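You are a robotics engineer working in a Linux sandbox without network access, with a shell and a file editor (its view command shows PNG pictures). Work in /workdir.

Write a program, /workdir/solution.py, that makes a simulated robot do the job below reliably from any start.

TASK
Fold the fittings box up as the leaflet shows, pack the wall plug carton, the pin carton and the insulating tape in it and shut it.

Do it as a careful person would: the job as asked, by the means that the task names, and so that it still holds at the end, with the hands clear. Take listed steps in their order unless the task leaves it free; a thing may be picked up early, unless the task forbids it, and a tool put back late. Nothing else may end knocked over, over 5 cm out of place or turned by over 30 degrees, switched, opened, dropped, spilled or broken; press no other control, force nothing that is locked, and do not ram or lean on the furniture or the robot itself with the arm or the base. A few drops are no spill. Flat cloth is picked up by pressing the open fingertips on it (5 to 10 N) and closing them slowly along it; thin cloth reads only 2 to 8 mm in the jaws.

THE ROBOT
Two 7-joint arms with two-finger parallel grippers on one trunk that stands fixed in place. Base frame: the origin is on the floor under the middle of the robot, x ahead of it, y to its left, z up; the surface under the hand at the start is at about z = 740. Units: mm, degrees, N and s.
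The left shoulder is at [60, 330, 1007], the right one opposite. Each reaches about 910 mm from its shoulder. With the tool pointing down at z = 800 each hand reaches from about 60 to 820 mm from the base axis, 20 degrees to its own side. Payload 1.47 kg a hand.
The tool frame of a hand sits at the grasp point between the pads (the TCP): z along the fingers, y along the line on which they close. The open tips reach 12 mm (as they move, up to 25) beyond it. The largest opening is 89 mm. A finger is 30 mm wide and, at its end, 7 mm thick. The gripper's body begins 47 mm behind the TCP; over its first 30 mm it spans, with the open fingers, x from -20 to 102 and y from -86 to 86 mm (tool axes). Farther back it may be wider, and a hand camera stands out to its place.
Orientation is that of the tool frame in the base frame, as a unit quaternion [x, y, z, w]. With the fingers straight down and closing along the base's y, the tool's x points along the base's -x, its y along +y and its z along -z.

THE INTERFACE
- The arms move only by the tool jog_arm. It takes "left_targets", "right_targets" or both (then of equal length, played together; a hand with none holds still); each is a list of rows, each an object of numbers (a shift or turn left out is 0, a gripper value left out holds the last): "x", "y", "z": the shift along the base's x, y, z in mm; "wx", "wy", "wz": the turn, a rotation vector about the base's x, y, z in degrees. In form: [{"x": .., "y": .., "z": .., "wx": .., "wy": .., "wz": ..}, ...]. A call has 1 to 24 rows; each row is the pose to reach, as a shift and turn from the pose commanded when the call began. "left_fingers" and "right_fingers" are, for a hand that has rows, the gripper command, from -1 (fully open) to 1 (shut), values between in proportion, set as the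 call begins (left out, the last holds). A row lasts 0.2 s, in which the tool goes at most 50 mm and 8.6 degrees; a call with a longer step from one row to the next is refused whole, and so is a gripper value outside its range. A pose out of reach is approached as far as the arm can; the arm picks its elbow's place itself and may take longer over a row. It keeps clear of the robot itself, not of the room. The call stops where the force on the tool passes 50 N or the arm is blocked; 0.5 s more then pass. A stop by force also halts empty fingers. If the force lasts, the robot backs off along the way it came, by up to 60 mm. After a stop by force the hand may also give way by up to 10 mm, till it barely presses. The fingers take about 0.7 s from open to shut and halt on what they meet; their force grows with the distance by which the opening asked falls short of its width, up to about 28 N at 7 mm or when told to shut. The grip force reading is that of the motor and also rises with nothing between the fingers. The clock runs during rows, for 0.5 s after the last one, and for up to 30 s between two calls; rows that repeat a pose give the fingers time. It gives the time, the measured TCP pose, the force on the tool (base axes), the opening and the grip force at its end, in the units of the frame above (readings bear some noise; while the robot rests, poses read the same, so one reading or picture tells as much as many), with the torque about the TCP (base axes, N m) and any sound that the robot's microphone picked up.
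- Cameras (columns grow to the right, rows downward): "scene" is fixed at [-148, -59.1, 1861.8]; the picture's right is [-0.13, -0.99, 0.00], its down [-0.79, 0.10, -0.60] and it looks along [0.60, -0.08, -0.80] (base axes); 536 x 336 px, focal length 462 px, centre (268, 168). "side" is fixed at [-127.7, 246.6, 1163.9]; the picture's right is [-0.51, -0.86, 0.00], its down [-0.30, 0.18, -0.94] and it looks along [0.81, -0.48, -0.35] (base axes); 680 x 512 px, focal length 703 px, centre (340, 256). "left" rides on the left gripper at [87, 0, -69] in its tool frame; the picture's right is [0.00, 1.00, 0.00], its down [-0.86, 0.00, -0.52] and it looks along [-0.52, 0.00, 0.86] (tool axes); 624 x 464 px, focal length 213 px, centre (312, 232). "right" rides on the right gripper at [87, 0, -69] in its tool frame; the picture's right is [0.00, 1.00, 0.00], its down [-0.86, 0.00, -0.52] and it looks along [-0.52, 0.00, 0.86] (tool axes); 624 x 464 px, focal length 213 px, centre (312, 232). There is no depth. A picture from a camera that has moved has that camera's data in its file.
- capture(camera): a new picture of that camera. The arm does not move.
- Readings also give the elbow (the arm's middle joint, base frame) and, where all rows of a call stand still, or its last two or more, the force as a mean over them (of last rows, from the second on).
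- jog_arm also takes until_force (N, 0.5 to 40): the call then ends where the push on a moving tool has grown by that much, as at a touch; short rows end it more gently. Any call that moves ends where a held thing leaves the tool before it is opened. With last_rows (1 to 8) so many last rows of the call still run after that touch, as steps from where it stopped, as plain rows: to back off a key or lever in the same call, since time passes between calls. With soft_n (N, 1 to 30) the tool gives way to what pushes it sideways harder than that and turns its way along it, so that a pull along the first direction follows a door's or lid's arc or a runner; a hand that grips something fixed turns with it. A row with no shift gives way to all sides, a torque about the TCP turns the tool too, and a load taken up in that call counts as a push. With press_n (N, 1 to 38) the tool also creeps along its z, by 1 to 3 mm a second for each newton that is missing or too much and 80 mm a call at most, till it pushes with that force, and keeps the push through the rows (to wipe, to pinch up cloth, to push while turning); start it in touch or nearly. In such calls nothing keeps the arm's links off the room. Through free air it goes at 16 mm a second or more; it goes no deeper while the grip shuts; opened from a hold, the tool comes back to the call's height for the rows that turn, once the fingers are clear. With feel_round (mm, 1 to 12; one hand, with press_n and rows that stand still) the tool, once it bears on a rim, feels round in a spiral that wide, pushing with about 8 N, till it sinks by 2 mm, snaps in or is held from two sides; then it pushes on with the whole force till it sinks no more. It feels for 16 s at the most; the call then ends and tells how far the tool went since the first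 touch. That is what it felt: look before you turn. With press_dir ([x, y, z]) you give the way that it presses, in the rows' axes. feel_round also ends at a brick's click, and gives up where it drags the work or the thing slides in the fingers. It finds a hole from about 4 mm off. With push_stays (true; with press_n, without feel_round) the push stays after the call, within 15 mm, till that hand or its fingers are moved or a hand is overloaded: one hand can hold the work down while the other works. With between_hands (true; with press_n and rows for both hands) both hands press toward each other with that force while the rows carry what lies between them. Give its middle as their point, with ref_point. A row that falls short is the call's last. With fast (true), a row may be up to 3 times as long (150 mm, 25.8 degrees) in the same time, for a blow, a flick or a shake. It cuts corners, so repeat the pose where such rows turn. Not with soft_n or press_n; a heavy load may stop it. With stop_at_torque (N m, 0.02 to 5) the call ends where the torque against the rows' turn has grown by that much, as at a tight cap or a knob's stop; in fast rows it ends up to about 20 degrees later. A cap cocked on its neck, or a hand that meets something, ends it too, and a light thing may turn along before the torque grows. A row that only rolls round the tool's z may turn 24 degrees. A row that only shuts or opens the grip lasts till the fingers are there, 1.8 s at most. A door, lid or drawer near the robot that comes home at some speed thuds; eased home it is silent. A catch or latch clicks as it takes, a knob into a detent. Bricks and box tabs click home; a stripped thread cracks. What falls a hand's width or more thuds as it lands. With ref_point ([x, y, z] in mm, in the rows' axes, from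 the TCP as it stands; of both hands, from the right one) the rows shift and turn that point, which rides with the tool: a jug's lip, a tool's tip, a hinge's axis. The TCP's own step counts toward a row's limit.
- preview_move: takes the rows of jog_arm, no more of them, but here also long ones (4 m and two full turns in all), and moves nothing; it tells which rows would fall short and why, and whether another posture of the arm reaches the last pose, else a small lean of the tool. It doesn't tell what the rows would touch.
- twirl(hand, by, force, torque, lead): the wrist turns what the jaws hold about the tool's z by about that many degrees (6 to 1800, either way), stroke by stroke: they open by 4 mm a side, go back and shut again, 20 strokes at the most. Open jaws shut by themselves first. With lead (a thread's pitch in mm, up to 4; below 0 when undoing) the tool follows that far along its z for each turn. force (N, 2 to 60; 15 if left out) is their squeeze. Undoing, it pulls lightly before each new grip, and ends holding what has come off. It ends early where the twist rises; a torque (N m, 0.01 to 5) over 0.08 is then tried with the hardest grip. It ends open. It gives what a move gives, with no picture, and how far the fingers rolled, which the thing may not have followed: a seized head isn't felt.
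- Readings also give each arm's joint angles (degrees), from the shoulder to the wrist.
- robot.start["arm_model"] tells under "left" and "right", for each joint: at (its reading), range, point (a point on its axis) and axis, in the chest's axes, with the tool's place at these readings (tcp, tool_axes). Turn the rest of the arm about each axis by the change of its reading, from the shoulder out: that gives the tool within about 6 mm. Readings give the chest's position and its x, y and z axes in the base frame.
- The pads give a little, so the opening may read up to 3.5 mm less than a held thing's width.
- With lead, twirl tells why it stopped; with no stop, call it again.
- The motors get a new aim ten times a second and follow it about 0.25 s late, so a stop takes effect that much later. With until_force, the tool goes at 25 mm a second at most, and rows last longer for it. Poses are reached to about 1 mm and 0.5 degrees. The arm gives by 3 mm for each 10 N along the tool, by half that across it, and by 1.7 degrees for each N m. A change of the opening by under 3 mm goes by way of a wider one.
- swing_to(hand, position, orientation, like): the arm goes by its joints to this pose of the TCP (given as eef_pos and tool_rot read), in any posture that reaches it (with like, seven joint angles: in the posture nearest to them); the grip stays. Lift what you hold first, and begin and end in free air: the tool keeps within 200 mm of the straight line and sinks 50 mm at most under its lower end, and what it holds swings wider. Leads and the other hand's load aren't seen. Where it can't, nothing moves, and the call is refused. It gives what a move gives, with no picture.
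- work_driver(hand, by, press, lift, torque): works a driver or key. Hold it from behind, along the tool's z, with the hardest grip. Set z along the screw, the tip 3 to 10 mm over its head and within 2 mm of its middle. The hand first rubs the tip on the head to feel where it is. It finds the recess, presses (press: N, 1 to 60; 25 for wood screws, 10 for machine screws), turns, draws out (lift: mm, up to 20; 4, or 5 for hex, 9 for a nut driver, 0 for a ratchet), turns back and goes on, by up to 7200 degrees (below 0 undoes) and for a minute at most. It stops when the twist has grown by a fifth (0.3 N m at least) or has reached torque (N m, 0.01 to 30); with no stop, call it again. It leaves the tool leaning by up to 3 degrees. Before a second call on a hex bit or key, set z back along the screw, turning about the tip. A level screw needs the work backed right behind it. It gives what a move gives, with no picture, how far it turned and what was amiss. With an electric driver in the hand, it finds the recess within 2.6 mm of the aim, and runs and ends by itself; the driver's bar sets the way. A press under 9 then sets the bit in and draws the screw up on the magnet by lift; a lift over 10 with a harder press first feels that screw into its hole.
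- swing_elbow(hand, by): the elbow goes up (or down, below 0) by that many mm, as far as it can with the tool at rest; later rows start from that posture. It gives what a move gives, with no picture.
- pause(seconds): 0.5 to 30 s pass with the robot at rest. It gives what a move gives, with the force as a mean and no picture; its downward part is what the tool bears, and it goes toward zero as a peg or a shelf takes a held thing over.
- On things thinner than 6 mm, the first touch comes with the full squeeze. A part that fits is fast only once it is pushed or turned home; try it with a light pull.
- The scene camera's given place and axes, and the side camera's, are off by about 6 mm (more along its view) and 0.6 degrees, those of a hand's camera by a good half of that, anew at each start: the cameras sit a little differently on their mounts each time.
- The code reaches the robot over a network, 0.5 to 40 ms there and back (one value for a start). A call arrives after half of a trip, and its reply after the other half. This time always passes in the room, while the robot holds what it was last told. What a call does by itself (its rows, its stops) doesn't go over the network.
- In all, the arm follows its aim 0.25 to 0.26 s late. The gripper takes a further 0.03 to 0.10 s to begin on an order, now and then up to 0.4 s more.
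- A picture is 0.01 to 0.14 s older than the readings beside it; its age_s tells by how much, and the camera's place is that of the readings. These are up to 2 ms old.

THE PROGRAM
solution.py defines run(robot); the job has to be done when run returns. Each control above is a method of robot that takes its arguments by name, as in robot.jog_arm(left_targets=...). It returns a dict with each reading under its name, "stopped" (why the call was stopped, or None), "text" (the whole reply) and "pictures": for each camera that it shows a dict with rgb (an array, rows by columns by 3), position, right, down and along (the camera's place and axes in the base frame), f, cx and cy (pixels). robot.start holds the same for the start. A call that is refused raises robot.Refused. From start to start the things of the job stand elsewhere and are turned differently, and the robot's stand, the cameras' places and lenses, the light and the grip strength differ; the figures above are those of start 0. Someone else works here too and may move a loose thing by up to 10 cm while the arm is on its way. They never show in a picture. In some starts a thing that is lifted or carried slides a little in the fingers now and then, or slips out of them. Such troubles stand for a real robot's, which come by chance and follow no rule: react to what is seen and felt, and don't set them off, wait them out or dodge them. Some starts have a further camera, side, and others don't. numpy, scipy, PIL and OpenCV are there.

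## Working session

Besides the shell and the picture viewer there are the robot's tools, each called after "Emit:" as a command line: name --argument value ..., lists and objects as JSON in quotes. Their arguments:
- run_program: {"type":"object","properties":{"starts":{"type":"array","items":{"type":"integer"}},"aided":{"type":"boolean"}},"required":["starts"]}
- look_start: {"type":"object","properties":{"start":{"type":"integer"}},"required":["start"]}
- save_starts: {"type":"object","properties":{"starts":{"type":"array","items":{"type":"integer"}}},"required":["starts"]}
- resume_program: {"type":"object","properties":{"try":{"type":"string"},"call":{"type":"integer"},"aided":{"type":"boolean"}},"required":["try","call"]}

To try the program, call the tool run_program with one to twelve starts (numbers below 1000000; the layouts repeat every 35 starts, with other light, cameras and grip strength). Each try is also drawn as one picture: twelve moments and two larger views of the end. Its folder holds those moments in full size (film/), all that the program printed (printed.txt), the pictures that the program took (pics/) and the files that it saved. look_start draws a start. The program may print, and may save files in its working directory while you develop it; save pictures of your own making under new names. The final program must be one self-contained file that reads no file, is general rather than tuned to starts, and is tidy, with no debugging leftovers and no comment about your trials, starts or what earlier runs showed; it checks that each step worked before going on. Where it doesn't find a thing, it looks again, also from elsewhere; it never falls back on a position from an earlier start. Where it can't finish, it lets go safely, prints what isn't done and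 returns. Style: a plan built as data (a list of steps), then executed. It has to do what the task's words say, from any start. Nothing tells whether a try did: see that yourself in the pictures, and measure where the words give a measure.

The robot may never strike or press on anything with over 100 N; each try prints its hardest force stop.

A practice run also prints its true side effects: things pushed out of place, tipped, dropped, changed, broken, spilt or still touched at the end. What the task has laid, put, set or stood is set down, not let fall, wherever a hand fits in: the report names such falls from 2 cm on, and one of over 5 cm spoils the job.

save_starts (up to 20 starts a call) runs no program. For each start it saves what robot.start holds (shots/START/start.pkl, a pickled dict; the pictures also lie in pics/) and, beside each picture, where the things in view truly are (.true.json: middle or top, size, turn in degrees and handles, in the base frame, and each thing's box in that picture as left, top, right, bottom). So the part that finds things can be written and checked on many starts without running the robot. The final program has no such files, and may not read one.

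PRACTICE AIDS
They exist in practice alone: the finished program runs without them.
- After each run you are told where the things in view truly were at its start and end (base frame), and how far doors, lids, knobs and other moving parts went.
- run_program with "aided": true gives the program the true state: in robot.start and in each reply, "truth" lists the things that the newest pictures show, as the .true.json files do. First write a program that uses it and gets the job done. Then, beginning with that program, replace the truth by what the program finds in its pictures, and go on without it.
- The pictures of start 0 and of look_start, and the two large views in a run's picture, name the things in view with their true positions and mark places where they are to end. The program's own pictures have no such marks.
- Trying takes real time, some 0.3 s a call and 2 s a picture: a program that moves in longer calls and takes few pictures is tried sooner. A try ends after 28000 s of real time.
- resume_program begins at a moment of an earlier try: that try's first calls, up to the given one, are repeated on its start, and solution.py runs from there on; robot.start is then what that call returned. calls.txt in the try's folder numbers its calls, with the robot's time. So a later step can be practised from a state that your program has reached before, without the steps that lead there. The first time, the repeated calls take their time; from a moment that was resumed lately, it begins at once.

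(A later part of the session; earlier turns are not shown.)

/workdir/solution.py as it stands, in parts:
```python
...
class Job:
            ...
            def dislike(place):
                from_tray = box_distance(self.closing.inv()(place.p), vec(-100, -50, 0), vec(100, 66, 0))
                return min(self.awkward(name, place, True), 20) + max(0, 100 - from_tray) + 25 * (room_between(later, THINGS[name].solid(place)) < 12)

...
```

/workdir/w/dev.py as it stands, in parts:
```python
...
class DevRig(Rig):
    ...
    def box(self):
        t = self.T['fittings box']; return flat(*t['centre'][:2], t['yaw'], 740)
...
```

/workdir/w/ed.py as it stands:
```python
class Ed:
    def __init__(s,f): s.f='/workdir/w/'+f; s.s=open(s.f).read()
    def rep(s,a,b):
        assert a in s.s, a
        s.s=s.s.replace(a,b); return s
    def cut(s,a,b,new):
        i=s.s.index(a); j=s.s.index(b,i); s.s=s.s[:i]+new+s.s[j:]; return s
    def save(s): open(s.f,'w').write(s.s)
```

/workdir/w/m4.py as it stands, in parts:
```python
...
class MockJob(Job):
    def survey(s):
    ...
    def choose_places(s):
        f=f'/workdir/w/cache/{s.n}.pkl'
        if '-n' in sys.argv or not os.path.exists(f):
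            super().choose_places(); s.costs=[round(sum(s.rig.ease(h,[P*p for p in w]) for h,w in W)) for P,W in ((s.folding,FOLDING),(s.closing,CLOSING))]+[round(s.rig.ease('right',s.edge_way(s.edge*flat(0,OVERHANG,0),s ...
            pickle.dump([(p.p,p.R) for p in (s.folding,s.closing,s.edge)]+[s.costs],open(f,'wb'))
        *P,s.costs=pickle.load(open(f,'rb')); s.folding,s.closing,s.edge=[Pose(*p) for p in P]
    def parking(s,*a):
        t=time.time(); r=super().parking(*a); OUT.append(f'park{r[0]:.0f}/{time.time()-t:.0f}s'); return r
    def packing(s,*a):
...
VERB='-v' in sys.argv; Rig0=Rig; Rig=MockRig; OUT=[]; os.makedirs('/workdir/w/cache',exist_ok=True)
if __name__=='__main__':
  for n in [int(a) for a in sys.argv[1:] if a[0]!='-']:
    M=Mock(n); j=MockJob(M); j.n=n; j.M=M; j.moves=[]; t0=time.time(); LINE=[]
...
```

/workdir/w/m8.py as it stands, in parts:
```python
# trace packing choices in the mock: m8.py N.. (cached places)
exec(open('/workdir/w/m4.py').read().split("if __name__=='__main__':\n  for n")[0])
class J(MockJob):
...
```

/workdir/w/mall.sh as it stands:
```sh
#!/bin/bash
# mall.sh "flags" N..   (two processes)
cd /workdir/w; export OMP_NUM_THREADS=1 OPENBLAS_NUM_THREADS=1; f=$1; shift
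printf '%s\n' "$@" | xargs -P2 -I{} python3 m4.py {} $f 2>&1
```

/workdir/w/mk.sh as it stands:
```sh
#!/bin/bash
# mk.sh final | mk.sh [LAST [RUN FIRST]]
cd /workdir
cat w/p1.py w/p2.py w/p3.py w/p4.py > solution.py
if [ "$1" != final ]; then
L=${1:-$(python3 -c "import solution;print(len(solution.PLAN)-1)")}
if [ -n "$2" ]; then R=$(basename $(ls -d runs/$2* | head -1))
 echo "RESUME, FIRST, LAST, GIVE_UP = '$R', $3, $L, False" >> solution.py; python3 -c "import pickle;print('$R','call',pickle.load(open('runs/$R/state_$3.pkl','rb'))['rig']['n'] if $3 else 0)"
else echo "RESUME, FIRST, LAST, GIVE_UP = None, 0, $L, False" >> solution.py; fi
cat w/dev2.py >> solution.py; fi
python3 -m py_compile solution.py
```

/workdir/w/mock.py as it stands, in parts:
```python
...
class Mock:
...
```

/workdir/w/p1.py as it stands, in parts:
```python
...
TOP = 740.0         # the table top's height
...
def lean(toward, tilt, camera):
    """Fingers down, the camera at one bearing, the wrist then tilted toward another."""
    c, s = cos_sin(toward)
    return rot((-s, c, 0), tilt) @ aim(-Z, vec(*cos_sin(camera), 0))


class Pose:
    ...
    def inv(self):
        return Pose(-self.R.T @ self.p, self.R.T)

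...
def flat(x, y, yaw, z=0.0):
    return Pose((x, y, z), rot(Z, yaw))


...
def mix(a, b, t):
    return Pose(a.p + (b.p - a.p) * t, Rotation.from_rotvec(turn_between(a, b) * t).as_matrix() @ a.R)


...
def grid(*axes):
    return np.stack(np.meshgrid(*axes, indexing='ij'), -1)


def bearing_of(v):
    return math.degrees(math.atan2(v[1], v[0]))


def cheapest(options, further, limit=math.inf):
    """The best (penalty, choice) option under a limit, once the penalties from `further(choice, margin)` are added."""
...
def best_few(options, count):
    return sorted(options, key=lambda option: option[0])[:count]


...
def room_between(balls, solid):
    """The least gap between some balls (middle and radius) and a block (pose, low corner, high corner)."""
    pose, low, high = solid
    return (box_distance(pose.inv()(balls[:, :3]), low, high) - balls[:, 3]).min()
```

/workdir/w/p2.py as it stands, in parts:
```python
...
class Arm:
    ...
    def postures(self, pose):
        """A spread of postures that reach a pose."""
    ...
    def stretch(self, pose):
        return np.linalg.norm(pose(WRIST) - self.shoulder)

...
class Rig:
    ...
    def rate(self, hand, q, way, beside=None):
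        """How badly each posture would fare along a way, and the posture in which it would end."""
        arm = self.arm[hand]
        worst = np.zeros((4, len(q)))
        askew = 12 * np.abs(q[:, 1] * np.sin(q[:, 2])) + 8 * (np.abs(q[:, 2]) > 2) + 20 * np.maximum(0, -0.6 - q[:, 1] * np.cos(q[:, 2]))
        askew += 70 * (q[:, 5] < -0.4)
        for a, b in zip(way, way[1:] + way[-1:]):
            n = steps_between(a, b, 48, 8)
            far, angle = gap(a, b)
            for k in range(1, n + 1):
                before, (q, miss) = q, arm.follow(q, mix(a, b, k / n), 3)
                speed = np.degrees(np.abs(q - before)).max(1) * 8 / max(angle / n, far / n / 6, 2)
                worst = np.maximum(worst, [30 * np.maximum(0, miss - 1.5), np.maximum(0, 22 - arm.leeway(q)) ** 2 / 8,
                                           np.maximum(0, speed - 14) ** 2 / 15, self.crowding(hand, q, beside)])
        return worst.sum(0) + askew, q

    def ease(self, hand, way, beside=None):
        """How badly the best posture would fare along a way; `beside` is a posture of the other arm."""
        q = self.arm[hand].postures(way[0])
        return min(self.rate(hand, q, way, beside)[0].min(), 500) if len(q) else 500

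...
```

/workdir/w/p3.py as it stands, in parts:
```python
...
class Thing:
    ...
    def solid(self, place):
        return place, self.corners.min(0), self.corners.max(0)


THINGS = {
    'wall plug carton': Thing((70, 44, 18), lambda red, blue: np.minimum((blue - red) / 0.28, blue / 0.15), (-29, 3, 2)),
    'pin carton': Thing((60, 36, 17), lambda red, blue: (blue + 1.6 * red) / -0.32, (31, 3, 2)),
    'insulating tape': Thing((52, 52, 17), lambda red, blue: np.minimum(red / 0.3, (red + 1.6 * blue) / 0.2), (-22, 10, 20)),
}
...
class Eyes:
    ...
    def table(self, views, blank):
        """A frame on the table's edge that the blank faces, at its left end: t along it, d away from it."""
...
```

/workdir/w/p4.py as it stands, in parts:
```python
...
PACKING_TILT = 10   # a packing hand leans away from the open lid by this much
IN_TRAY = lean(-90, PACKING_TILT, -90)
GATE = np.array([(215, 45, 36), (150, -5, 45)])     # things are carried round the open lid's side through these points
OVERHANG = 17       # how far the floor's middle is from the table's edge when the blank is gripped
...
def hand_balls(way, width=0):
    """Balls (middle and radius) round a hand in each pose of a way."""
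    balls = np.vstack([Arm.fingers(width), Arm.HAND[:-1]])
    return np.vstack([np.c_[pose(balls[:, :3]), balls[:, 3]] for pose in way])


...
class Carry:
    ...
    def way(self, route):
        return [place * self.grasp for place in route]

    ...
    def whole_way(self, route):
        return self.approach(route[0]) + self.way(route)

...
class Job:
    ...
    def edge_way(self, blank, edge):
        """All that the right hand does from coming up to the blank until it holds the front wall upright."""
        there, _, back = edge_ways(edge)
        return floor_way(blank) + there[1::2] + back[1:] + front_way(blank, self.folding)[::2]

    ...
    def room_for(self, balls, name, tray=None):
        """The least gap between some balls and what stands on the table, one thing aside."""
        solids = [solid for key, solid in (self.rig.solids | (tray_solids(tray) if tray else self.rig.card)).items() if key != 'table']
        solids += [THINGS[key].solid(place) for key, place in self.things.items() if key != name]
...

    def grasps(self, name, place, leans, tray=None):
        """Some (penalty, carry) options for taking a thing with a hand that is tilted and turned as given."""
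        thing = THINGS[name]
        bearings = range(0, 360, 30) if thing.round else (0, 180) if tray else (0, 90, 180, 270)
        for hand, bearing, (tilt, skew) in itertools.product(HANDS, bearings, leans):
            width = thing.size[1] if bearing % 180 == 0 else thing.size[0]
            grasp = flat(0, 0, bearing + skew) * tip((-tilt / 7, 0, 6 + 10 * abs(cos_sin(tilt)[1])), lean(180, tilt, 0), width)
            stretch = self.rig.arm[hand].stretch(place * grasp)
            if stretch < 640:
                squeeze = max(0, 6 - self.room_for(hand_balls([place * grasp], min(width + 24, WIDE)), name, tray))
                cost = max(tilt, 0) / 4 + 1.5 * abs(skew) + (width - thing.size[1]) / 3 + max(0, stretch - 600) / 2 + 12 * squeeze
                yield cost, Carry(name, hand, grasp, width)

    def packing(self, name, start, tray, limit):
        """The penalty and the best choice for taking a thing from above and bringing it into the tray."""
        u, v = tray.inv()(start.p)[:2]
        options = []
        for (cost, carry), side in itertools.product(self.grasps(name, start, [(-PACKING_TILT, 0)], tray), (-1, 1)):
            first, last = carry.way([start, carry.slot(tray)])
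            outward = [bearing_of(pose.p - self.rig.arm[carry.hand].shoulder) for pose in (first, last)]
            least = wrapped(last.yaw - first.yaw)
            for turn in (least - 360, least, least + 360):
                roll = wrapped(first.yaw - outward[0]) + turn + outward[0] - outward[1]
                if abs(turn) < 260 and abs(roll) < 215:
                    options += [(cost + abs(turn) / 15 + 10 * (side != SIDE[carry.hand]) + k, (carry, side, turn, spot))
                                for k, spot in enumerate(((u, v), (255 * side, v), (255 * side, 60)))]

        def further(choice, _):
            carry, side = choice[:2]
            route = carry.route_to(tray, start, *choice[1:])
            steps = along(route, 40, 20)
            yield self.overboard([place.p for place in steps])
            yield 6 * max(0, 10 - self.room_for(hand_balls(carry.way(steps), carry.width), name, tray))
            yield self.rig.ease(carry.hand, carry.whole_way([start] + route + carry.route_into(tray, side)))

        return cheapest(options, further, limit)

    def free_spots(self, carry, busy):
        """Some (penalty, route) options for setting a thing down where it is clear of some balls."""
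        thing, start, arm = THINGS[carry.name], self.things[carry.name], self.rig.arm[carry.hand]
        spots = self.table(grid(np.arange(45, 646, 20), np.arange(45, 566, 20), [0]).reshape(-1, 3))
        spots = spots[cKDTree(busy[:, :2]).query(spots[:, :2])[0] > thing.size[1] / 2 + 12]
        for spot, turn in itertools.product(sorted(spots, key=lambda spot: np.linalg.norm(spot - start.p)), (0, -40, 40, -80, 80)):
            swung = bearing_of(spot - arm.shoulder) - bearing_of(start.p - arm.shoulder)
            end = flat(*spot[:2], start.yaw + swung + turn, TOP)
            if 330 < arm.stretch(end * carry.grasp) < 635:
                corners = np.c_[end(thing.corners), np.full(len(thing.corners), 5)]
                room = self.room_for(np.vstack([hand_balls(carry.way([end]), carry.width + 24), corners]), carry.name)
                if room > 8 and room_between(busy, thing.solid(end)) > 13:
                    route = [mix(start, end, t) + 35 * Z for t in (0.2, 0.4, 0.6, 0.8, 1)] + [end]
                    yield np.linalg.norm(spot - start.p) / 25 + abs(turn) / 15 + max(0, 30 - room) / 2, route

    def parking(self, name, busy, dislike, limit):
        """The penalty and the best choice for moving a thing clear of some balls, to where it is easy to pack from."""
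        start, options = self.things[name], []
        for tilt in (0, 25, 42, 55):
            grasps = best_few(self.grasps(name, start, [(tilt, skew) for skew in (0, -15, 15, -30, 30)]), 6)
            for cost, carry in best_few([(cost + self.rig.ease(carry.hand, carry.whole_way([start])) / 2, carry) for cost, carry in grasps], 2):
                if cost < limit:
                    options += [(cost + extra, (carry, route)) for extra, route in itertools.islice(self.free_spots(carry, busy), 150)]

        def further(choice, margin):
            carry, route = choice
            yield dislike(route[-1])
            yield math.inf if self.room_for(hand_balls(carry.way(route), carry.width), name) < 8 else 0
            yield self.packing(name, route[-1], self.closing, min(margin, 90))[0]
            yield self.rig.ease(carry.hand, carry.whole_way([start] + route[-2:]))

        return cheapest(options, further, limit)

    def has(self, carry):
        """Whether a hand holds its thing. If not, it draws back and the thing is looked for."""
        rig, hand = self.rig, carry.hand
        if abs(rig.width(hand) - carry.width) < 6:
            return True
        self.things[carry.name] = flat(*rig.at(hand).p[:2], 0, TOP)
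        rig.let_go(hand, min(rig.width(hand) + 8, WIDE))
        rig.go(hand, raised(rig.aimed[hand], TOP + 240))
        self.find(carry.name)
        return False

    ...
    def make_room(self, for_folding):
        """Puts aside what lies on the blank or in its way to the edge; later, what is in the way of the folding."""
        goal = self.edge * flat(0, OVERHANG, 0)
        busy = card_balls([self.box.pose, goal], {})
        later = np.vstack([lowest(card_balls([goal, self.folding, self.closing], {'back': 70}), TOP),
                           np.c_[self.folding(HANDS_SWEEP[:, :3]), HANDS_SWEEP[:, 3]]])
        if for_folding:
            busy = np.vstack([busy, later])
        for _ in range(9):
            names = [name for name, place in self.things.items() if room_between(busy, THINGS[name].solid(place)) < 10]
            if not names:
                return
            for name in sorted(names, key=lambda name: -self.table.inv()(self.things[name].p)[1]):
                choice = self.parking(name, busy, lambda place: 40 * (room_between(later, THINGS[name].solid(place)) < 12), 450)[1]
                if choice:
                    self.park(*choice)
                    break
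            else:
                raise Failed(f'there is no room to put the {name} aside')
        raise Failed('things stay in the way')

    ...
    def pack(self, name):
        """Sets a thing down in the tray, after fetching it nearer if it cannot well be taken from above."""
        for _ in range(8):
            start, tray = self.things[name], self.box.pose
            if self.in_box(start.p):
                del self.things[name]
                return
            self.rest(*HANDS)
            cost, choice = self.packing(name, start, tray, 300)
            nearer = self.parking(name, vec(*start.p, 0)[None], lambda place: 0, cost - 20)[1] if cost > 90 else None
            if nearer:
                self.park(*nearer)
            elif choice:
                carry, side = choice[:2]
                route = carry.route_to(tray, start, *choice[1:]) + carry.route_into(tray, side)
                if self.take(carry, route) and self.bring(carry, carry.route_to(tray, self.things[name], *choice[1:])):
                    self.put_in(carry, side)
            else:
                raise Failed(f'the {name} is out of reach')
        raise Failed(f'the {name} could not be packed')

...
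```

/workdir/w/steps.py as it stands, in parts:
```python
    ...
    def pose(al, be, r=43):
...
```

```bash
cd /workdir/w; cat > /tmp/e.py <<'E'
import sys; sys.path.insert(0,'/workdir/w')
from ed import Ed
e=Ed('p4.py')
e.cut("    def free_spots(self","    def has(self",'''    def free_spots(self, carry, busy):
        """Some (penalty, route) options for setting a thing down where it is clear of some balls, the nearest first."""
        name, thing, start, arm = carry.name, THINGS[carry.name], self.things[carry.name], self.rig.arm[carry.hand]
        spots = self.table(grid(np.arange(45, 646, 20), np.arange(45, 566, 20), [0]).reshape(-1, 3))
        spots = spots[cKDTree(busy[:, :2]).query(spots[:, :2])[0] > thing.size[1] / 2 + 12]
        for spot, turn in itertools.product(sorted(spots, key=lambda spot: np.linalg.norm(spot - start.p)), (0, -50, 50, -100, 100)):
            swung = bearing_of(spot - arm.shoulder) - bearing_of(start.p - arm.shoulder)
            end = flat(*spot[:2], start.yaw + swung + turn, TOP)
            if not 330 < arm.stretch(end * carry.grasp) < 635:
                continue
            corners = np.c_[end(thing.corners), np.full(len(thing.corners), 5)]
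            room = self.room_for(np.vstack([hand_balls(carry.way([end]), carry.width + 24), corners]), name)
            if room > 8 and room_between(busy, thing.solid(end)) > 13:
                route = [mix(start, end, t) + 35 * Z for t in (0.2, 0.4, 0.6, 0.8, 1)] + [end]
                if self.room_for(hand_balls(carry.way(route), carry.width), name) > 8:
                    brink = max(0, 70 - self.table.inv()(spot)[:2].min())
                    yield np.linalg.norm(spot - start.p) / 25 + abs(turn) / 15 + max(0, 30 - room) / 2 + brink / 3, route

    def parking(self, name, busy, dislike, limit):
        """The penalty and the best choice for moving a thing clear of some balls, to where it is easy to pack from."""
        start, options = self.things[name], []
        for tilt in (0, 25, 42, 55):
            grasps = best_few(self.grasps(name, start, [(tilt, skew) for skew in (0, -15, 15, -30, 30)]), 6)
            for cost, carry in best_few([(cost + self.rig.ease(carry.hand, carry.whole_way([start])) / 2, carry) for cost, carry in grasps], 2):
                for extra, route in itertools.islice(self.free_spots(carry, busy), 120 if cost < limit else 0):
                    awkward = min([60] + [grasp[0] for grasp in self.grasps(name, route[-1], UPRIGHT, self.closing)])
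                    options.append((cost + extra + awkward + dislike(route[-1]), (carry, route)))

        def further(choice, margin):
            carry, route = choice
            yield self.rig.ease(carry.hand, carry.whole_way([start] + route[-2:]))
            yield self.packing(name, route[-1], self.closing, min(margin, 60))[0]

        return cheapest(best_few(options, 60), further, limit)

''')
e.rep("self.grasps(name, start, [(-PACKING_TILT, 0)], tray)","self.grasps(name, start, UPRIGHT, tray)")
e.rep("IN_TRAY = lean(","UPRIGHT = [(-PACKING_TILT, 0)]\nIN_TRAY = lean(")
e.rep("bearings = range(0, 360, 30) if thing.round","bearings = range(0, 360, 45) if thing.round")
e.save()
E
python3 /tmp/e.py; time ./mall.sh "" 0 17 8 26 2 21 3 20 | sed 's/ [lr]J7=[0-9]//g; s/ [lr]base=[-0-9]*//g; s/<[0-9]*> \+</</g'
```

```text
#0 W 457,-110,-74 C 442,-95,-74 e440 [18, 24, 9] <2> park50/6s [pin r55 w60 606,245>265,285]  <4> park13/5s [wal l0 w44 96,297>65,385] park30/8s [ins l0 w52 149,203>45,465]  <9> Pl86  <11> Pr79 <14> <15> pack8l-1/-118  <16> pack33r+1/-71  <17> pack0l-1/1  sim 415 cpu 25
#17 W 487,-65,-74 C 487,-35,-74 e300 [22, 9, 9] <4> park37/27s [ins l0 w52 107,273>65,345] park25/3s [wal r25 w44 53,106>185,305]  <9> Pl109  <10> Pr151  <11> Pr242 <14> <15> pack8l-1/-55  <16> pack300 park95/7s [pin r42 w60 560,210>505,85] pack53r+1/66 edge13 edge13  <17> pack0l-1/-6  sim 419 cpu 43
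#8 W 472,-94,-74 C 472,-64,-74 e400 [21, 15, 10] <2> park79/3s [pin r55 w36 553,317>565,125]  <4> park13/7s [wal l0 w44 182,296>205,325] park9/4s [ins l0 w52 56,270>65,365]  <9> Pl94  <11> Pr114 <14> <15> pack5l-1/20  <16> pack28r+1/-10  <17> pack0l-1/3  sim 408 cpu 20
#26 W 457,-110,-74 C 472,-125,-74 e380 [15, 16, 8] <2> park141/6s [pin r55 w60 510,267>85,345]  <3> Pr122  <9> Pl86  <12> <15> pack98r+1/-45 park78/3s  <16> pack271l-1/-99 park68/10s [pin l25 w36 85,345>85,305] pack90r+1/-96  <17> pack40r+1/-186  <21> rdq=-63 sim 410 cpu 25
#2 W 535,25,-91 C 535,25,-91 e280 [50, 12, 121] <4> park26/8s [ins l25 w52 69,195>45,225]  <5> Pr125 <7> <9> Pl81  <10> Pr117  <15> pack300 park34/6s [wal l42 w70 133,312>105,105] pack3l-1/-31  <16> pack300 park47/8s [pin r42 w36 585,317>585,205] pack4r+1/39  <17> pack10l-1/-37  <21> Pr132  sim 409 cpu 28
#21 W 535,25,-91 C 535,25,-91 e300 [54, 12, 123] <2> park35/6s [ins l25 w52 126,159>45,225]  <5> Pr126 <7> <9> Pl80  <10> Pr113  <15> pack300 park28/4s [wal l25 w70 111,267>105,105] pack3l-1/-43 <16> pack300 park26/7s [pin r25 w60 608,254>565,185] pack5r+1/61 <17> pack9l-1/2  <21> Pr132  sim 418 cpu 22
#3 W 535,25,-91 C 535,25,-91 e360 [54, 12, 121] <3> lreach=0 <4> park6/11s [ins l0 w52 167,145>105,125]  <5> Pr124 <7> <9> Pl81  <10> Pr139  <11> Pr110  <15> pack300 park28/3s [wal l25 w70 109,294>165,205] pack5l-1/-30  <16> pack144r+1/20 park11/3s [pin r25 w36 631,238>625,185] pack2r+1/18  <17> pack3l-1/-25  <21> Pr132  sim 409 cpu 23
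#20 W 535,25,-91 C 535,-20,-91 e220 [54, 14, 125] <2> park33/3s [wal l55 w44 133,292>485,185] park59/36s [ins l25 w52 52,183>65,245]  <5> Pr128 <7> <9> Pl80  <10> Pr76 rdq=-47 <11> Pr118  <15> Pr83 pack4r+1/36 Pr131  <16> pack300 park24/11s [pin r25 w60 579,262>525,205] pack6r+1/56  <17> pack31l-1/14  sim 415 cpu 56
real	2m28.299s
user	4m4.152s
sys	0m0.426s
```

```bash
cd /workdir/w; cat > /tmp/e.py <<'E'
import sys; sys.path.insert(0,'/workdir/w')
from ed import Ed
e=Ed('p4.py')
e.rep("""min([60] + [grasp[0] for grasp in self.grasps(name, route[-1], UPRIGHT, self.closing)])
                    options.append((cost + extra + awkward + dislike(route[-1]), (carry, route)))""","""min([REFETCH] + [grasp[0] for grasp in self.grasps(name, route[-1], UPRIGHT, self.closing)])
                    options.append((cost + extra + awkward + dislike(route[-1]), (carry, route, awkward)))""")
e.rep("""            carry, route = choice
            yield self.rig.ease(carry.hand, carry.whole_way([start] + route[-2:]))
            yield self.packing(name, route[-1], self.closing, min(margin, 60))[0]

        return cheapest(best_few(options, 60), further, limit)
""","""            carry, route, awkward = choice
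            yield self.rig.ease(carry.hand, carry.whole_way([start] + route[-2:]))
            yield self.packing(name, route[-1], self.closing, min(margin + awkward, REFETCH))[0] - awkward

        choice = cheapest(best_few(options, 60), further, limit)[1]
        return choice and choice[:2]
""")
e.rep('"""The penalty and the best choice for moving a thing clear of some balls, to where it is easy to pack from."""','"""The best carry and route that move a thing clear of some balls, to where it is easy to pack from."""')
e.rep("< 12), 450)[1]","< 12), 450)")
e.rep("cost - 20)[1] if cost > 90 else None","cost - 20) if cost > REFETCH else None")
e.rep("UPRIGHT = [","REFETCH = 80        # the penalty for having to move a thing once more\nUPRIGHT = [")
e.save()
e=Ed('m4.py')
e.rep("OUT.append(f'park{r[0]:.0f}/{time.time()-t:.0f}s')","OUT.append(f'park/{time.time()-t:.0f}s')")
e.save()
E
python3 /tmp/e.py; time ./mall.sh "-n" 26 1 4 5 6 7 9 10 11 12 | sed 's/ [lr]J7=[0-9]//g; s/ [lr]base=[-0-9]*//g; s/<[0-9]*> \+</</g'
```

```text
#26 W 457,-110,-74 C 472,-125,-74 e380 [15, 16, 8] <2> park/4s [pin r55 w60 510,267>525,265]  <9> Pl86  <12> <15> pack98r+1/-45 park/7s  <16> pack300 park/6s [pin r55 w60 525,265>425,165] pack24r+1/14  <17> pack40r+1/-186  sim 404 cpu 32
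#1 W 473,-78,-74 C 488,-78,-74 e320 [22, 12, 10] <4> park/10s [ins l0 w52 115,277>85,345] park/9s [wal l0 w44 96,162>185,285]  <9> Pl117  <10> Pr124  <12> <15> pack39l-1/37 edge16  <16> pack300 park/3s [pin r55 w36 581,254>505,105] pack29r+1/-7 edge22 edge22  <17> pack18l-1/-23 edge16  sim 411 cpu 38
#4 W 472,-95,-74 C 472,-65,-74 e360 [21, 14, 11] <4> park/4s [wal l0 w44 88,300>65,385] park/5s [ins l0 w52 81,200>185,325]  <9> Pl91  <11> Pr114 <14> <15> pack1l-1/-18  <16> pack300 park/1s [pin r55 w60 572,352>465,185] pack32r+1/-56  <17> pack6l-1/-55  sim 414 cpu 25
#5 W 472,-80,-74 C 472,-50,-74 e360 [22, 15, 10] <2> park/4s [pin r42 w36 498,268>525,125]  <4> park/10s [wal l0 w44 86,271>85,365] park/8s [ins l0 w52 100,155>165,325]  <9> Pl118  <10> Pr125  <11> Pr114 <14> <15> pack3l-1/-14  <16> pack23r+1/1  <17> pack4l-1/8  sim 406 cpu 36
#6 W 472,-95,-74 C 487,-80,-74 e320 [21, 12, 10] <4> park/8s [ins l0 w52 67,172>165,305]  <9> Pl81  <11> Pr79 <14> <15> pack18l-1/-92  <16> pack300 park/10s [pin r55 w60 606,184>525,85] pack31r+1/73  <17> pack24l-1/18  sim 399 cpu 31
#7 W 473,-93,-74 C 473,-78,-74 e320 [21, 21, 12] <2> park/4s [wal l0 w44 161,298>65,365] park/3s [ins l0 w52 38,208>165,345]  <9> Pl133  <10> Pr137 rreach=0 rJ6=0 rdq=-87 rMISS=-30 rJ2=0 <11> Pr309 arms=-13 rJ6=0 rJ1=0 <12> arms=4 rJ1=3 <13> Pl187 arms=-9 rJ1=3 <14> rJ1=0 <15> Pr144 pack2l-1/-37 rJ6=0 <16> pack300 park/6s Pr201 [pin r42 w60 558,297>485,165] pack39r+1/59 rJ6=0 <17> pack0l-1/-1  sim 415 cpu 28
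#9 W 472,-95,-70 C 472,-65,-70 e320 [18, 16, 10] <11> Pr114 <14> <15> pack10l-1/-107  <16> pack300 park/5s [pin r55 w60 624,195>525,85] pack27r+1/78  <17> pack30l-1/-35 edge-0  sim 384 cpu 19
#11 W 458,-109,-74 C 458,-109,-74 e280 [16, 14, 11] <4> park/8s [wal l0 w44 122,329>185,325] park/8s [ins l0 w52 92,228>65,385]  <9> Pl87  <12> <15> pack37l-1/-43 edge16  <16> pack300 park/3s [pin r55 w36 631,254>525,145] pack20r+1/-17  <17> pack18l-1/-23 edge16  sim 412 cpu 34
#10 W 472,-80,-74 C 487,-65,-74 e400 [22, 11, 9] <4> park/25s [ins l0 w52 64,245>85,365] park/13s [wal l0 w44 162,218>65,465]  <9> Pl90  <11> Pr79 <14> <15> pack46l-1/7 edge4  <16> pack300 park/2s [pin r42 w60 647,174>565,65] pack33r+1/-12  <17> pack38l-1/14 edge4  sim 411 cpu 53
#12 W 472,-95,-70 C 457,-110,-70 e340 [23, 31, 11] <4> park/5s [wal l0 w44 67,290>245,305] park/6s [ins l0 w52 68,74>45,405]  <12> <15> pack42r+1/-60  <16> pack300 park/11s [pin r42 w60 552,279>505,165] pack16r+1/44  <17> pack1l-1/-9  <21> rdq=-47 sim 416 cpu 51
real	3m14.988s
user	5m48.189s
sys	0m0.578s
```

```bash
cd /workdir/w; export OMP_NUM_THREADS=1; (python3 m4.py 7 -v | head -14 | cut -c1-230) & (python3 m4.py 17 -v | head -14| cut -c1-230 > /tmp/o17); wait; cat /tmp/o17; grep -E "^(8[0-9]|10[0-4]|12[0-9]|13[01]) " ../runs/049_start0/full.txt | awk '{$3="";print}' | sed 's/.*\(^[0-9]* [a-z_]*\).* r: /\1 /' | tail -22 | cut -c1-120
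```

```text
<0>  [ -8 -27  -5 132  -2  75 -12] [ -8 -27  -5 132  -2  75 -12]
 #7 W 473,-93,-74 C 473,-78,-74 e320 [21, 21, 12] <1>  [ -8 -27  -5 132  -2  75 -12] [ -8 -27  -5 132  -2  75 -12]
 <2> park/4s [wal l0 w44 161,298>65,365] park/3s [ins l0 w52 38,208>165,345]  [ 17  21   3  87  -1  73 -99] [ -8 -27  -5 132  -2  75 -12]
 <3>  [ -8 -27  -5 132  -2  75 -12] [ 11   4  10 109  -1  67 -23]
 <4>  [ -8 -27  -5 132  -2  75 -12] [ 11   4  10 109  -1  67 -23]
 <5>  [ 46 -33   3 146   3  37  -2] [  88  -67 -120  147   99   25 -108]
 <6>  [ 46 -33   3 146   3  37  -2] [  97  -54 -135  141   65   44  -77]
 <7>  [  4 -27  -2 150  59  57 163] [ 147  -59 -105  110  128  -55  -44]
 <8>  [ 11  -4   5 149  88  41 137] [ 147  -59 -105  110  128  -55  -44]
 <9> Pl133[ -52  -56  102  128   37   29 -133]  [ -90  -42  127  113   45   49 -152] [120 -51 -82 114 141 -72 -54]
 <10> Pr137[ 147  -77 -114   43  166  -93  -10] rreach=0 rJ6=0 rdq=-87 rMISS=-30 rJ2=0 [ -90  -42  127  113   45   49 -152] [142 -95 -76  56 129 -95   7]
 <11> Pr309[ 141  -77 -119   54  170  -87  -16] arms=-13 rJ6=0 rJ1=0 [ -90  -42  127  113   45   48 -152] [ 171  -45 -132   92  143  -61   34]
 <12> arms=4 rJ1=3 [ -47  -16   83  128   19   56 -140] [ 172  -48 -135   93  140  -56   36]
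 <13> Pl187[ -88   54   85  162  -29    4 -146] arms=-9 rJ1=3 [  17   22   26  114  -13   46 -113] [ 172  -48 -135   93  141  -56   36]
<0>  [ -8 -27  -5 132  -2  75 -11] [ -8 -27  -5 132  -2  75 -11]
 #17 W 487,-65,-74 C 487,-35,-74 e300 [22, 9, 9] <1>  [ -8 -27  -5 132  -2  75 -11] [ -8 -27  -5 132  -2  75 -11]
 <2>  [ -8 -27  -5 132  -2  75 -11] [ -8 -27  -5 132  -2  75 -11]
 <3>  [ -8 -27  -5 132  -2  75 -11] [ 18  11   6 100  -1  69 -20]
 <4> park/24s [ins l0 w52 107,273>65,345] park/3s [wal r25 w44 53,106>185,305]  [ -8 -27  -5 132  -2  75 -11] [ 46  31 -17  79  30  54 -52]
 <5>  [ 49 -38  -5 149  -5  39   4] [ 105  -61 -124  143  113   34 -113]
 <6>  [ 49 -38  -5 149  -5  39   4] [ 110  -53 -136  139   78   45  -83]
 <7>  [  0 -25  -4 147  57  60 160] [ 155  -56 -112  103  134  -54  -48]
 <8>  [  7  -3   3 148  83  44 137] [ 155  -56 -112  103  134  -54  -48]
 <9> Pl109[ -61  -35  107  134   -7   20 -104]  [-119  -28  157  117   18   38 -138] [128 -44 -90 109 147 -68 -59]
 <10> Pr151[ 136  -35 -141   98   25   77  147]  [-119  -28  157  117   18   38 -138] [ 136  -37 -140  102   24   70  146]
 <11> Pr242[ 11  35 -32  99  56  94 123] rJ7=2 [-119  -28  156  117   18   38 -138] [ 67  20 -46 123  21  45 172]
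 <12> rJ7=3 [-113    3  149  130   -2   53 -127] [ 63  26 -41 123  27  40 168]
 <13>  [  -3   26   45  116  -25   48 -109] [ 63  26 -41 123  27  40 168]
84 jog_arm [ 449. -428. 749.] F[ 0. 1. -0.] w25.8 [-47 38 -1 136 86 79 -84]
85 jog_arm [ 508. -372. 741.] F[-0. 0. -1.] w25.8 [-41 40 6 134 98 73 -84]
86 jog_arm [ 507. -372. 745.] F[1. 0. 0.] w12.4 [-41 39 6 134 97 73 -84]
87 jog_arm [ 508. -371. 763.] F[ 0. -0. 0.] w12.4 [-41 36 6 136 98 73 -82]
88 jog_arm [ 509. -371. 764.] F[ 0. -0. 0.] w2.0 [-41 36 6 136 98 73 -82]
89 jog_arm [ 491. -389. 790.] F[-2. -2. 2.] w2.0 [-23 9 10 143 65 26 -28]
101 jog_arm [ 488. -409. 751.] F[ 1. -0. -1.] w25.7 [-46 43 4 122 74 80 -72]
102 jog_arm [ 488. -409. 751.] F[0. 0. 1.] w2.1 [-46 43 4 122 74 80 -72]
103 swing_to [ 488. -409. 751.] F[-0. -0. 1.] w2.1 [-46 43 4 122 74 80 -72]
104 jog_arm [ 425. -172. 791.] F[ 0. -0. 1.] w2.1 [ -4 7 22 144 24 32 71]
120 swing_to [ 426. -171. 791.] F[0. 0. 1.] w2.1 [ -4 7 22 144 24 32 72]
121 jog_arm [ 426. -171. 791.] F[ 0. -1. 1.] w2.1 [ -4 7 22 144 24 32 72]
122 jog_arm [ 426. -171. 791.] F[-1. -0. 1.] w2.1 [ -4 7 22 144 24 32 72]
123 jog_arm [ 426. -171. 791.] F[ 0. -1. 1.] w2.1 [ -4 7 22 144 24 32 72]
124 jog_arm [ 425. -172. 791.] F[-4. -4. 4.] w2.1 [ -4 6 22 144 24 32 71]
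125 jog_arm [ 426. -171. 790.] F[-1. -1. 1.] w24.8 [ -4 7 22 144 24 32 72]
126 jog_arm [ 426. -172. 900.] F[-0. -0. 0.] w24.8 [ -5 -9 21 139 23 52 75]
127 jog_arm [ 426. -172. 900.] F[0. 0. 0.] w24.8 [ -5 -9 21 138 23 52 75]
128 jog_arm [ 390. -268. 940.] F[-0. 0. 1.] w24.8 [-10 -23 11 143 21 64 64]
129 swing_to [ 542. -322. 906.] F[-0. 1. -0.] w24.8 [-16 26 -3 100 40 89 132]
130 jog_arm [ 536. -302. 866.] F[-0. 0. 1.] w0.1 [-14 28 -2 104 42 83 129]
131 pause [ 535. -303. 866.] F[-0. 0. -0.] w0.1 [-14 28 -2 104 42 83 129]
```

```bash
cd /workdir/w; cat > m9.py <<'E'
# edge way: cost by t and posture family
exec(open('/workdir/w/m4.py').read().split("if __name__=='__main__':\n  for n")[0])
for n in [int(a) for a in sys.argv[1:] if a[0]!='-']:
    M=Mock(n); j=MockJob(M); j.n=n; j.M=M; j.moves=[]; j.step=''
    j.survey(); j.choose_places(); print('#',n,j.table.p[:2].round(),'blank t',j.table.inv()(j.box.pose.p)[:2].round())
    for t in range(240,481,40):
        e=j.table*flat(t,0,0); way=j.edge_way(e*flat(0,OVERHANG,0),e); q=j.rig.arm['right'].postures(way[0]); c,end=j.rig.rate('right',q,way)
        k=c.argmin(); ok=np.flatnonzero(end[:,5]>-0.2); m=ok[c[ok].argmin()] if len(ok) else k
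        print(t,e.p[:2].round(),round(c[k]),np.degrees(q[k]).round(),np.degrees(end[k]).round(),'|',round(c[m]),np.degrees(q[m]).round(),np.degrees(end[m]).round())
E
OMP_NUM_THREADS=1 python3 m9.py 7 17 0 2 | sed 's/\. / /g; s/\.\]/]/g; s/  */ /g'
```

```text
# 7 [243 17] blank t [219 125]
240 [ 410 -155] 109 [ 47 -41 -95 176 85 37 -86] [ 159 -42 -129 106 156 -45 -67] | 120 [-22 -1 -13 176 99 77 -85] [ 16 9 4 140 27 33 71]
280 [ 438 -184] 35 [ 54 -37 -99 169 84 42 -83] [ 152 -50 -116 108 141 -49 -54] | 43 [-14 4 -23 169 97 78 -83] [ 28 9 -8 139 30 34 69]
320 [ 466 -213] 12 [-120 39 77 163 80 41 -79] [-34 61 76 111 125 -57 -42] | 14 [ -0 10 -38 162 97 83 -80] [ 47 10 -27 139 35 36 65]
360 [ 494 -242] 12 [ 4 17 -43 156 97 88 -76] [ 55 11 -34 139 37 37 64] | 12 [ 4 17 -43 156 97 88 -76] [ 55 11 -34 139 37 37 64]
400 [ 522 -270] 11 [ 9 25 -50 149 99 95 -73] [ 66 14 -46 138 42 39 61] | 11 [ 9 25 -50 149 99 95 -73] [ 66 14 -46 138 42 39 61]
440 [ 549 -299] 9 [ 21 43 -63 142 108 111 -66] [ 91 32 -74 136 62 54 48] | 9 [ 21 43 -63 142 108 111 -66] [ 91 32 -74 136 62 54 48]
480 [ 577 -328] 9 [ 15 45 -60 134 108 110 -63] [ 92 33 -74 136 63 55 47] | 9 [ 15 45 -60 134 108 110 -63] [ 92 33 -74 136 63 55 47]
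# 17 [279 48] blank t [302 105]
240 [ 448 -122] 41 [-109 35 81 169 107 44 -96] [-23 54 64 102 138 -52 -51] | 46 [-13 2 -7 172 114 76 -84] [ 24 13 -1 135 28 34 73]
280 [ 476 -151] 12 [-99 22 72 164 104 56 -87] [-27 63 75 104 125 -59 -42] | 20 [ -7 6 -17 166 110 77 -81] [ 32 13 -9 135 31 35 72]
320 [ 505 -179] 10 [-103 37 73 158 95 42 -85] [-27 62 74 104 126 -58 -42] | 12 [ 9 12 -35 159 108 81 -77] [ 52 15 -29 134 38 37 66]
360 [ 533 -207] 9 [ 21 21 -50 153 108 89 -73] [ 70 19 -48 133 47 42 61] | 9 [ 21 21 -50 153 108 89 -73] [ 70 19 -48 133 47 42 61]
400 [ 561 -236] 9 [ 34 41 -65 147 116 107 -64] [ 88 33 -69 131 62 54 51] | 9 [ 34 41 -65 147 116 107 -64] [ 88 33 -69 131 62 54 51]
440 [ 589 -264] 9 [ 22 38 -56 139 112 101 -64] [ 82 26 -61 132 55 48 55] | 9 [ 22 38 -56 139 112 101 -64] [ 82 26 -61 132 55 48 55]
480 [ 617 -292] 9 [ 16 41 -53 132 112 102 -61] [ 83 27 -62 132 56 49 55] | 9 [ 16 41 -53 132 112 102 -61] [ 83 27 -62 132 56 49 55]
# 0 [206 -17] blank t [416 129]
240 [ 376 -187] 132 [-58 -1 6 175 81 79 -85] [-32 9 50 144 16 30 77] | 132 [-58 -1 6 175 81 79 -85] [-32 9 50 144 16 30 77]
280 [ 404 -215] 43 [-57 4 6 169 82 79 -82] [-24 8 42 144 19 31 75] | 43 [-57 4 6 169 82 79 -82] [-24 8 42 144 19 31 75]
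320 [ 433 -243] 14 [-56 8 6 162 82 78 -80] [-19 7 37 144 21 31 74] | 14 [-56 8 6 162 82 78 -80] [-19 7 37 144 21 31 74]
360 [ 461 -272] 10 [-48 13 -1 155 83 80 -77] [ -8 7 26 144 23 32 72] | 10 [-48 13 -1 155 83 80 -77] [ -8 7 26 144 23 32 72]
400 [ 489 -300] 10 [-49 17 -0 147 83 80 -74] [ -7 7 25 144 24 32 72] | 10 [-49 17 -0 147 83 80 -74] [ -7 7 25 144 24 32 72]
440 [ 518 -328] 9 [-50 21 1 140 82 79 -71] [ -6 7 25 144 24 32 72] | 9 [-50 21 1 140 82 79 -71] [ -6 7 25 144 24 32 72]
480 [ 546 -356] 8 [-44 26 -4 132 83 82 -68] [ 2 6 17 144 25 32 70] | 8 [-44 26 -4 132 83 82 -68] [ 2 6 17 144 25 32 70]
# 2 [477 344] blank t [332 108]
240 [477 104] 122 [ 76 25 4 133 -96 76 -113] [ 55 52 -46 88 -121 -60 -100] | 307 [ 6 80 76 138 -147 134 -141] [ -40 83 87 118 -82 69 -192]
280 [477 64] 121 [ 69 21 9 140 -99 78 -109] [ 54 52 -44 88 -122 -59 -100] | 312 [ -0 79 75 146 -148 135 -140] [ -40 79 85 118 -79 65 -193]
320 [476 24] 124 [ 64 17 13 148 -101 78 -106] [ 52 50 -41 87 -125 -57 -98] | 322 [ -7 77 75 154 -148 136 -138] [ -39 73 82 118 -75 61 -194]
360 [476 -16] 129 [ 64 13 11 154 -103 77 -103] [ 45 47 -29 86 -135 -53 -92] | 342 [ -14 75 74 161 -149 135 -137] [ -38 66 78 119 -69 54 -196]
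400 [476 -56] 134 [ 68 9 4 161 -105 76 -100] [ 35 45 -11 84 -151 -49 -81] | 388 [ -22 71 74 168 -150 132 -135] [ -35 56 72 120 -60 46 -200]
440 [476 -96] 143 [ 64 4 5 168 -109 76 -98] [ 30 44 -5 83 -158 -48 -76] | 479 [ -31 67 72 174 -154 128 -134] [ -31 47 65 121 -49 38 -206]
480 [ 476 -136] 165 [ 61 0 3 174 -114 76 -95] [ 25 44 5 83 -167 -46 -69] | 916 [ 75 50 -3 166 68 -88 125] [-14 30 46 124 -18 28 133]
```

```bash
cd /workdir/w; cat > /tmp/e.py <<'E'
import sys; sys.path.insert(0,'/workdir/w')
from ed import Ed
e=Ed('p2.py')
e.rep("return worst.sum(0) + askew, q","return worst.sum(0) + askew + 40 * (q[:, 5] < -0.4), q")
e.save()
E
python3 /tmp/e.py; cat > flt.sh <<'E'
sed -E 's/ [lr]J7=[0-9]//g; s/ [lr]base=[-0-9]*//g; s/ park\/[0-9]s//g; s/ pack[0-4]?[0-9][lr][-+]1\/-?[0-9]+//g; s/ P[lr][0-9]{2}\b//g; s/ pack300//g; s/<[0-9]+> +(<|sim)/\1/g; s/<[0-9]+> +(<|sim)/\1/g; s/<[0-9]+> +(<|sim)/\1/g; s/ +/ /g'
E
time ./mall.sh "-n" 7 17 1 5 14 15 16 18 19 22 23 24 25 27 28 29 30 31 32 33 34 | sh flt.sh
```

```text
#7 W 473,-93,-74 C 473,-78,-74 e340 [21, 21, 12] <2> [wal l0 w44 161,298>65,365] [ins l0 w52 38,208>165,345] <16> [pin r42 w60 558,297>485,165] sim 415 cpu 28
#17 W 487,-65,-74 C 487,-35,-74 e360 [22, 9, 9] <4> [ins l0 w52 107,273>65,345] [wal r25 w44 53,106>185,305] <11> Pr114 <16> [pin r42 w60 560,210>485,105] pack54r+1/64 edge13 edge13 sim 419 cpu 29
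#1 W 473,-78,-74 C 488,-78,-74 e360 [22, 12, 10] <4> park/11s [ins l0 w52 115,277>85,345] [wal l0 w44 96,162>185,285] <15> edge16 <16> [pin r55 w36 581,254>505,105] edge22 edge22 <17> edge16 sim 411 cpu 39
#5 W 472,-80,-74 C 472,-50,-74 e340 [22, 15, 12] <2> [pin r42 w36 498,268>525,125] [ins l0 w52 100,155>85,365] <4> park/11s [wal l0 w44 86,271>205,305] <11> Pr114 sim 415 cpu 39
#14 W 472,-95,-70 C 442,-110,-70 e340 [28, 17, 11] <4> [ins l0 w52 96,312>45,405] [wal l0 w44 68,96>245,305] <16> [pin r55 w36 621,330>505,185] sim 412 cpu 51
#15 W 457,-79,-70 C 442,-94,-70 e380 [24, 30, 12] <2> [wal l0 w44 162,267>205,325] <4> park/10s [ins l0 w52 52,340>265,265] <16> [pin r42 w60 606,243>525,165] sim 421 cpu 66
#16 W 473,-108,-74 C 473,-78,-74 e340 [19, 14, 11] <4> [wal l0 w44 89,243>165,325] <11> Pr114 <16> [pin r55 w60 587,340>465,185] sim 398 cpu 20
#18 W 472,-108,-74 C 457,-78,-74 e320 [20, 9, 11] <4> park/11s [ins l0 w52 79,231>205,325] <16> [pin r55 w36 579,327>505,165] edge17 edge17 sim 396 cpu 33
#19 W 457,-109,-74 C 457,-109,-74 e320 [15, 14, 10] <4> park/11s [ins l0 w52 77,332>85,365] park/11s [wal l0 w44 87,216>205,285] <16> [pin r55 w36 629,235>525,145] <17> edge16 sim 413 cpu 46
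#22 W 472,-95,-74 C 472,-80,-70 e400 [21, 17, 9] <4> [wal l0 w44 117,248>65,345] [ins l0 w52 137,136>185,305] <16> [pin r42 w60 542,251>505,125] edge22 edge22 sim 414 cpu 37
#23 W 457,-95,-74 C 457,-65,-74 e320 [23, 9, 14] <2> [wal l42 w44 150,339>45,465] <11> Pr114 <16> park/12s [pin r42 w36 527,327>485,185] sim 399 cpu 31
#24 W 457,-108,-74 C 442,-93,-74 e360 [18, 21, 10] <4> [ins l0 w52 64,356>65,385] [wal r0 w44 98,86>525,125] <16> [pin r42 w36 593,217>525,145] sim 420 cpu 45
#25 W 457,-109,-74 C 457,-109,-74 e400 [15, 15, 9] <2> [pin r42 w36 534,235>165,325] <4> [ins l0 w52 147,148>65,385] <15> pack93r+1/-28 park/16s [wal l25 w70 241,301>305,305] <16> edge19 <17> edge19 sim 415 cpu 47
#27 W 472,-95,-74 C 472,-80,-74 e320 [21, 21, 12] <4> [wal l0 w44 119,269>205,305] <16> [pin r55 w36 582,308>505,145] edge21 edge21 sim 397 cpu 28
#28 W 472,-95,-74 C 472,-65,-74 e340 [21, 11, 12] <4> [ins l0 w52 69,247>205,325] <11> Pr114 <15> pack178l-1/-88 [wal l0 w44 89,400>85,345] <16> park/10s [pin r25 w36 526,248>485,145] sim 416 cpu 39
#29 W 472,-94,-74 C 472,-64,-70 e320 [21, 16, 12] <2> [wal l0 w44 94,179>65,365] <4> park/29s [ins l0 w52 132,298>225,285] <11> Pr113 <16> [pin r55 w36 595,289>505,145] sim 416 cpu 57
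#30 W 457,-109,-74 C 457,-109,-70 e320 [15, 20, 10] <2> park/14s [ins l25 w52 152,230>205,305] <4> [wal l0 w44 56,116>45,385] <15> pack56l-1/30 edge1 <16> [pin r55 w36 617,243>525,125] <17> pack53r+1/51 sim 417 cpu 43
#31 W 488,-49,-74 C 488,-19,-74 e360 [23, 10, 10] <4> park/10s [ins l0 w52 67,260>185,305] <11> Pr114 <16> park/10s [pin r42 w60 629,128>505,85] edge20 edge20 sim 398 cpu 33
#32 W 472,-94,-74 C 472,-79,-70 e340 [21, 18, 11] <4> [wal l0 w44 111,291>45,325] [ins l0 w52 106,202>205,305] <16> park/14s [pin r55 w36 638,231>525,125] edge21 edge21 sim 412 cpu 44
#33 W 457,-109,-74 C 457,-109,-74 e340 [15, 15, 10] <2> park/10s [ins l55 w52 111,72>65,385] <4> [wal l0 w44 130,303>185,305] <15> edge21 <16> park/19s [pin r25 w36 550,204>505,145] <17> edge21 sim 415 cpu 57
#34 W 457,-110,-74 C 442,-95,-74 e360 [17, 17, 11] <4> [ins l0 w52 78,321>65,385] [wal r0 w44 185,235>245,285] <16> park/16s [pin r25 w36 566,238>505,165] sim 419 cpu 53
real	7m26.014s
user	14m4.671s
sys	0m1.193s
```

```bash
cd /workdir; w/mk.sh
```

```text
(no output)
```

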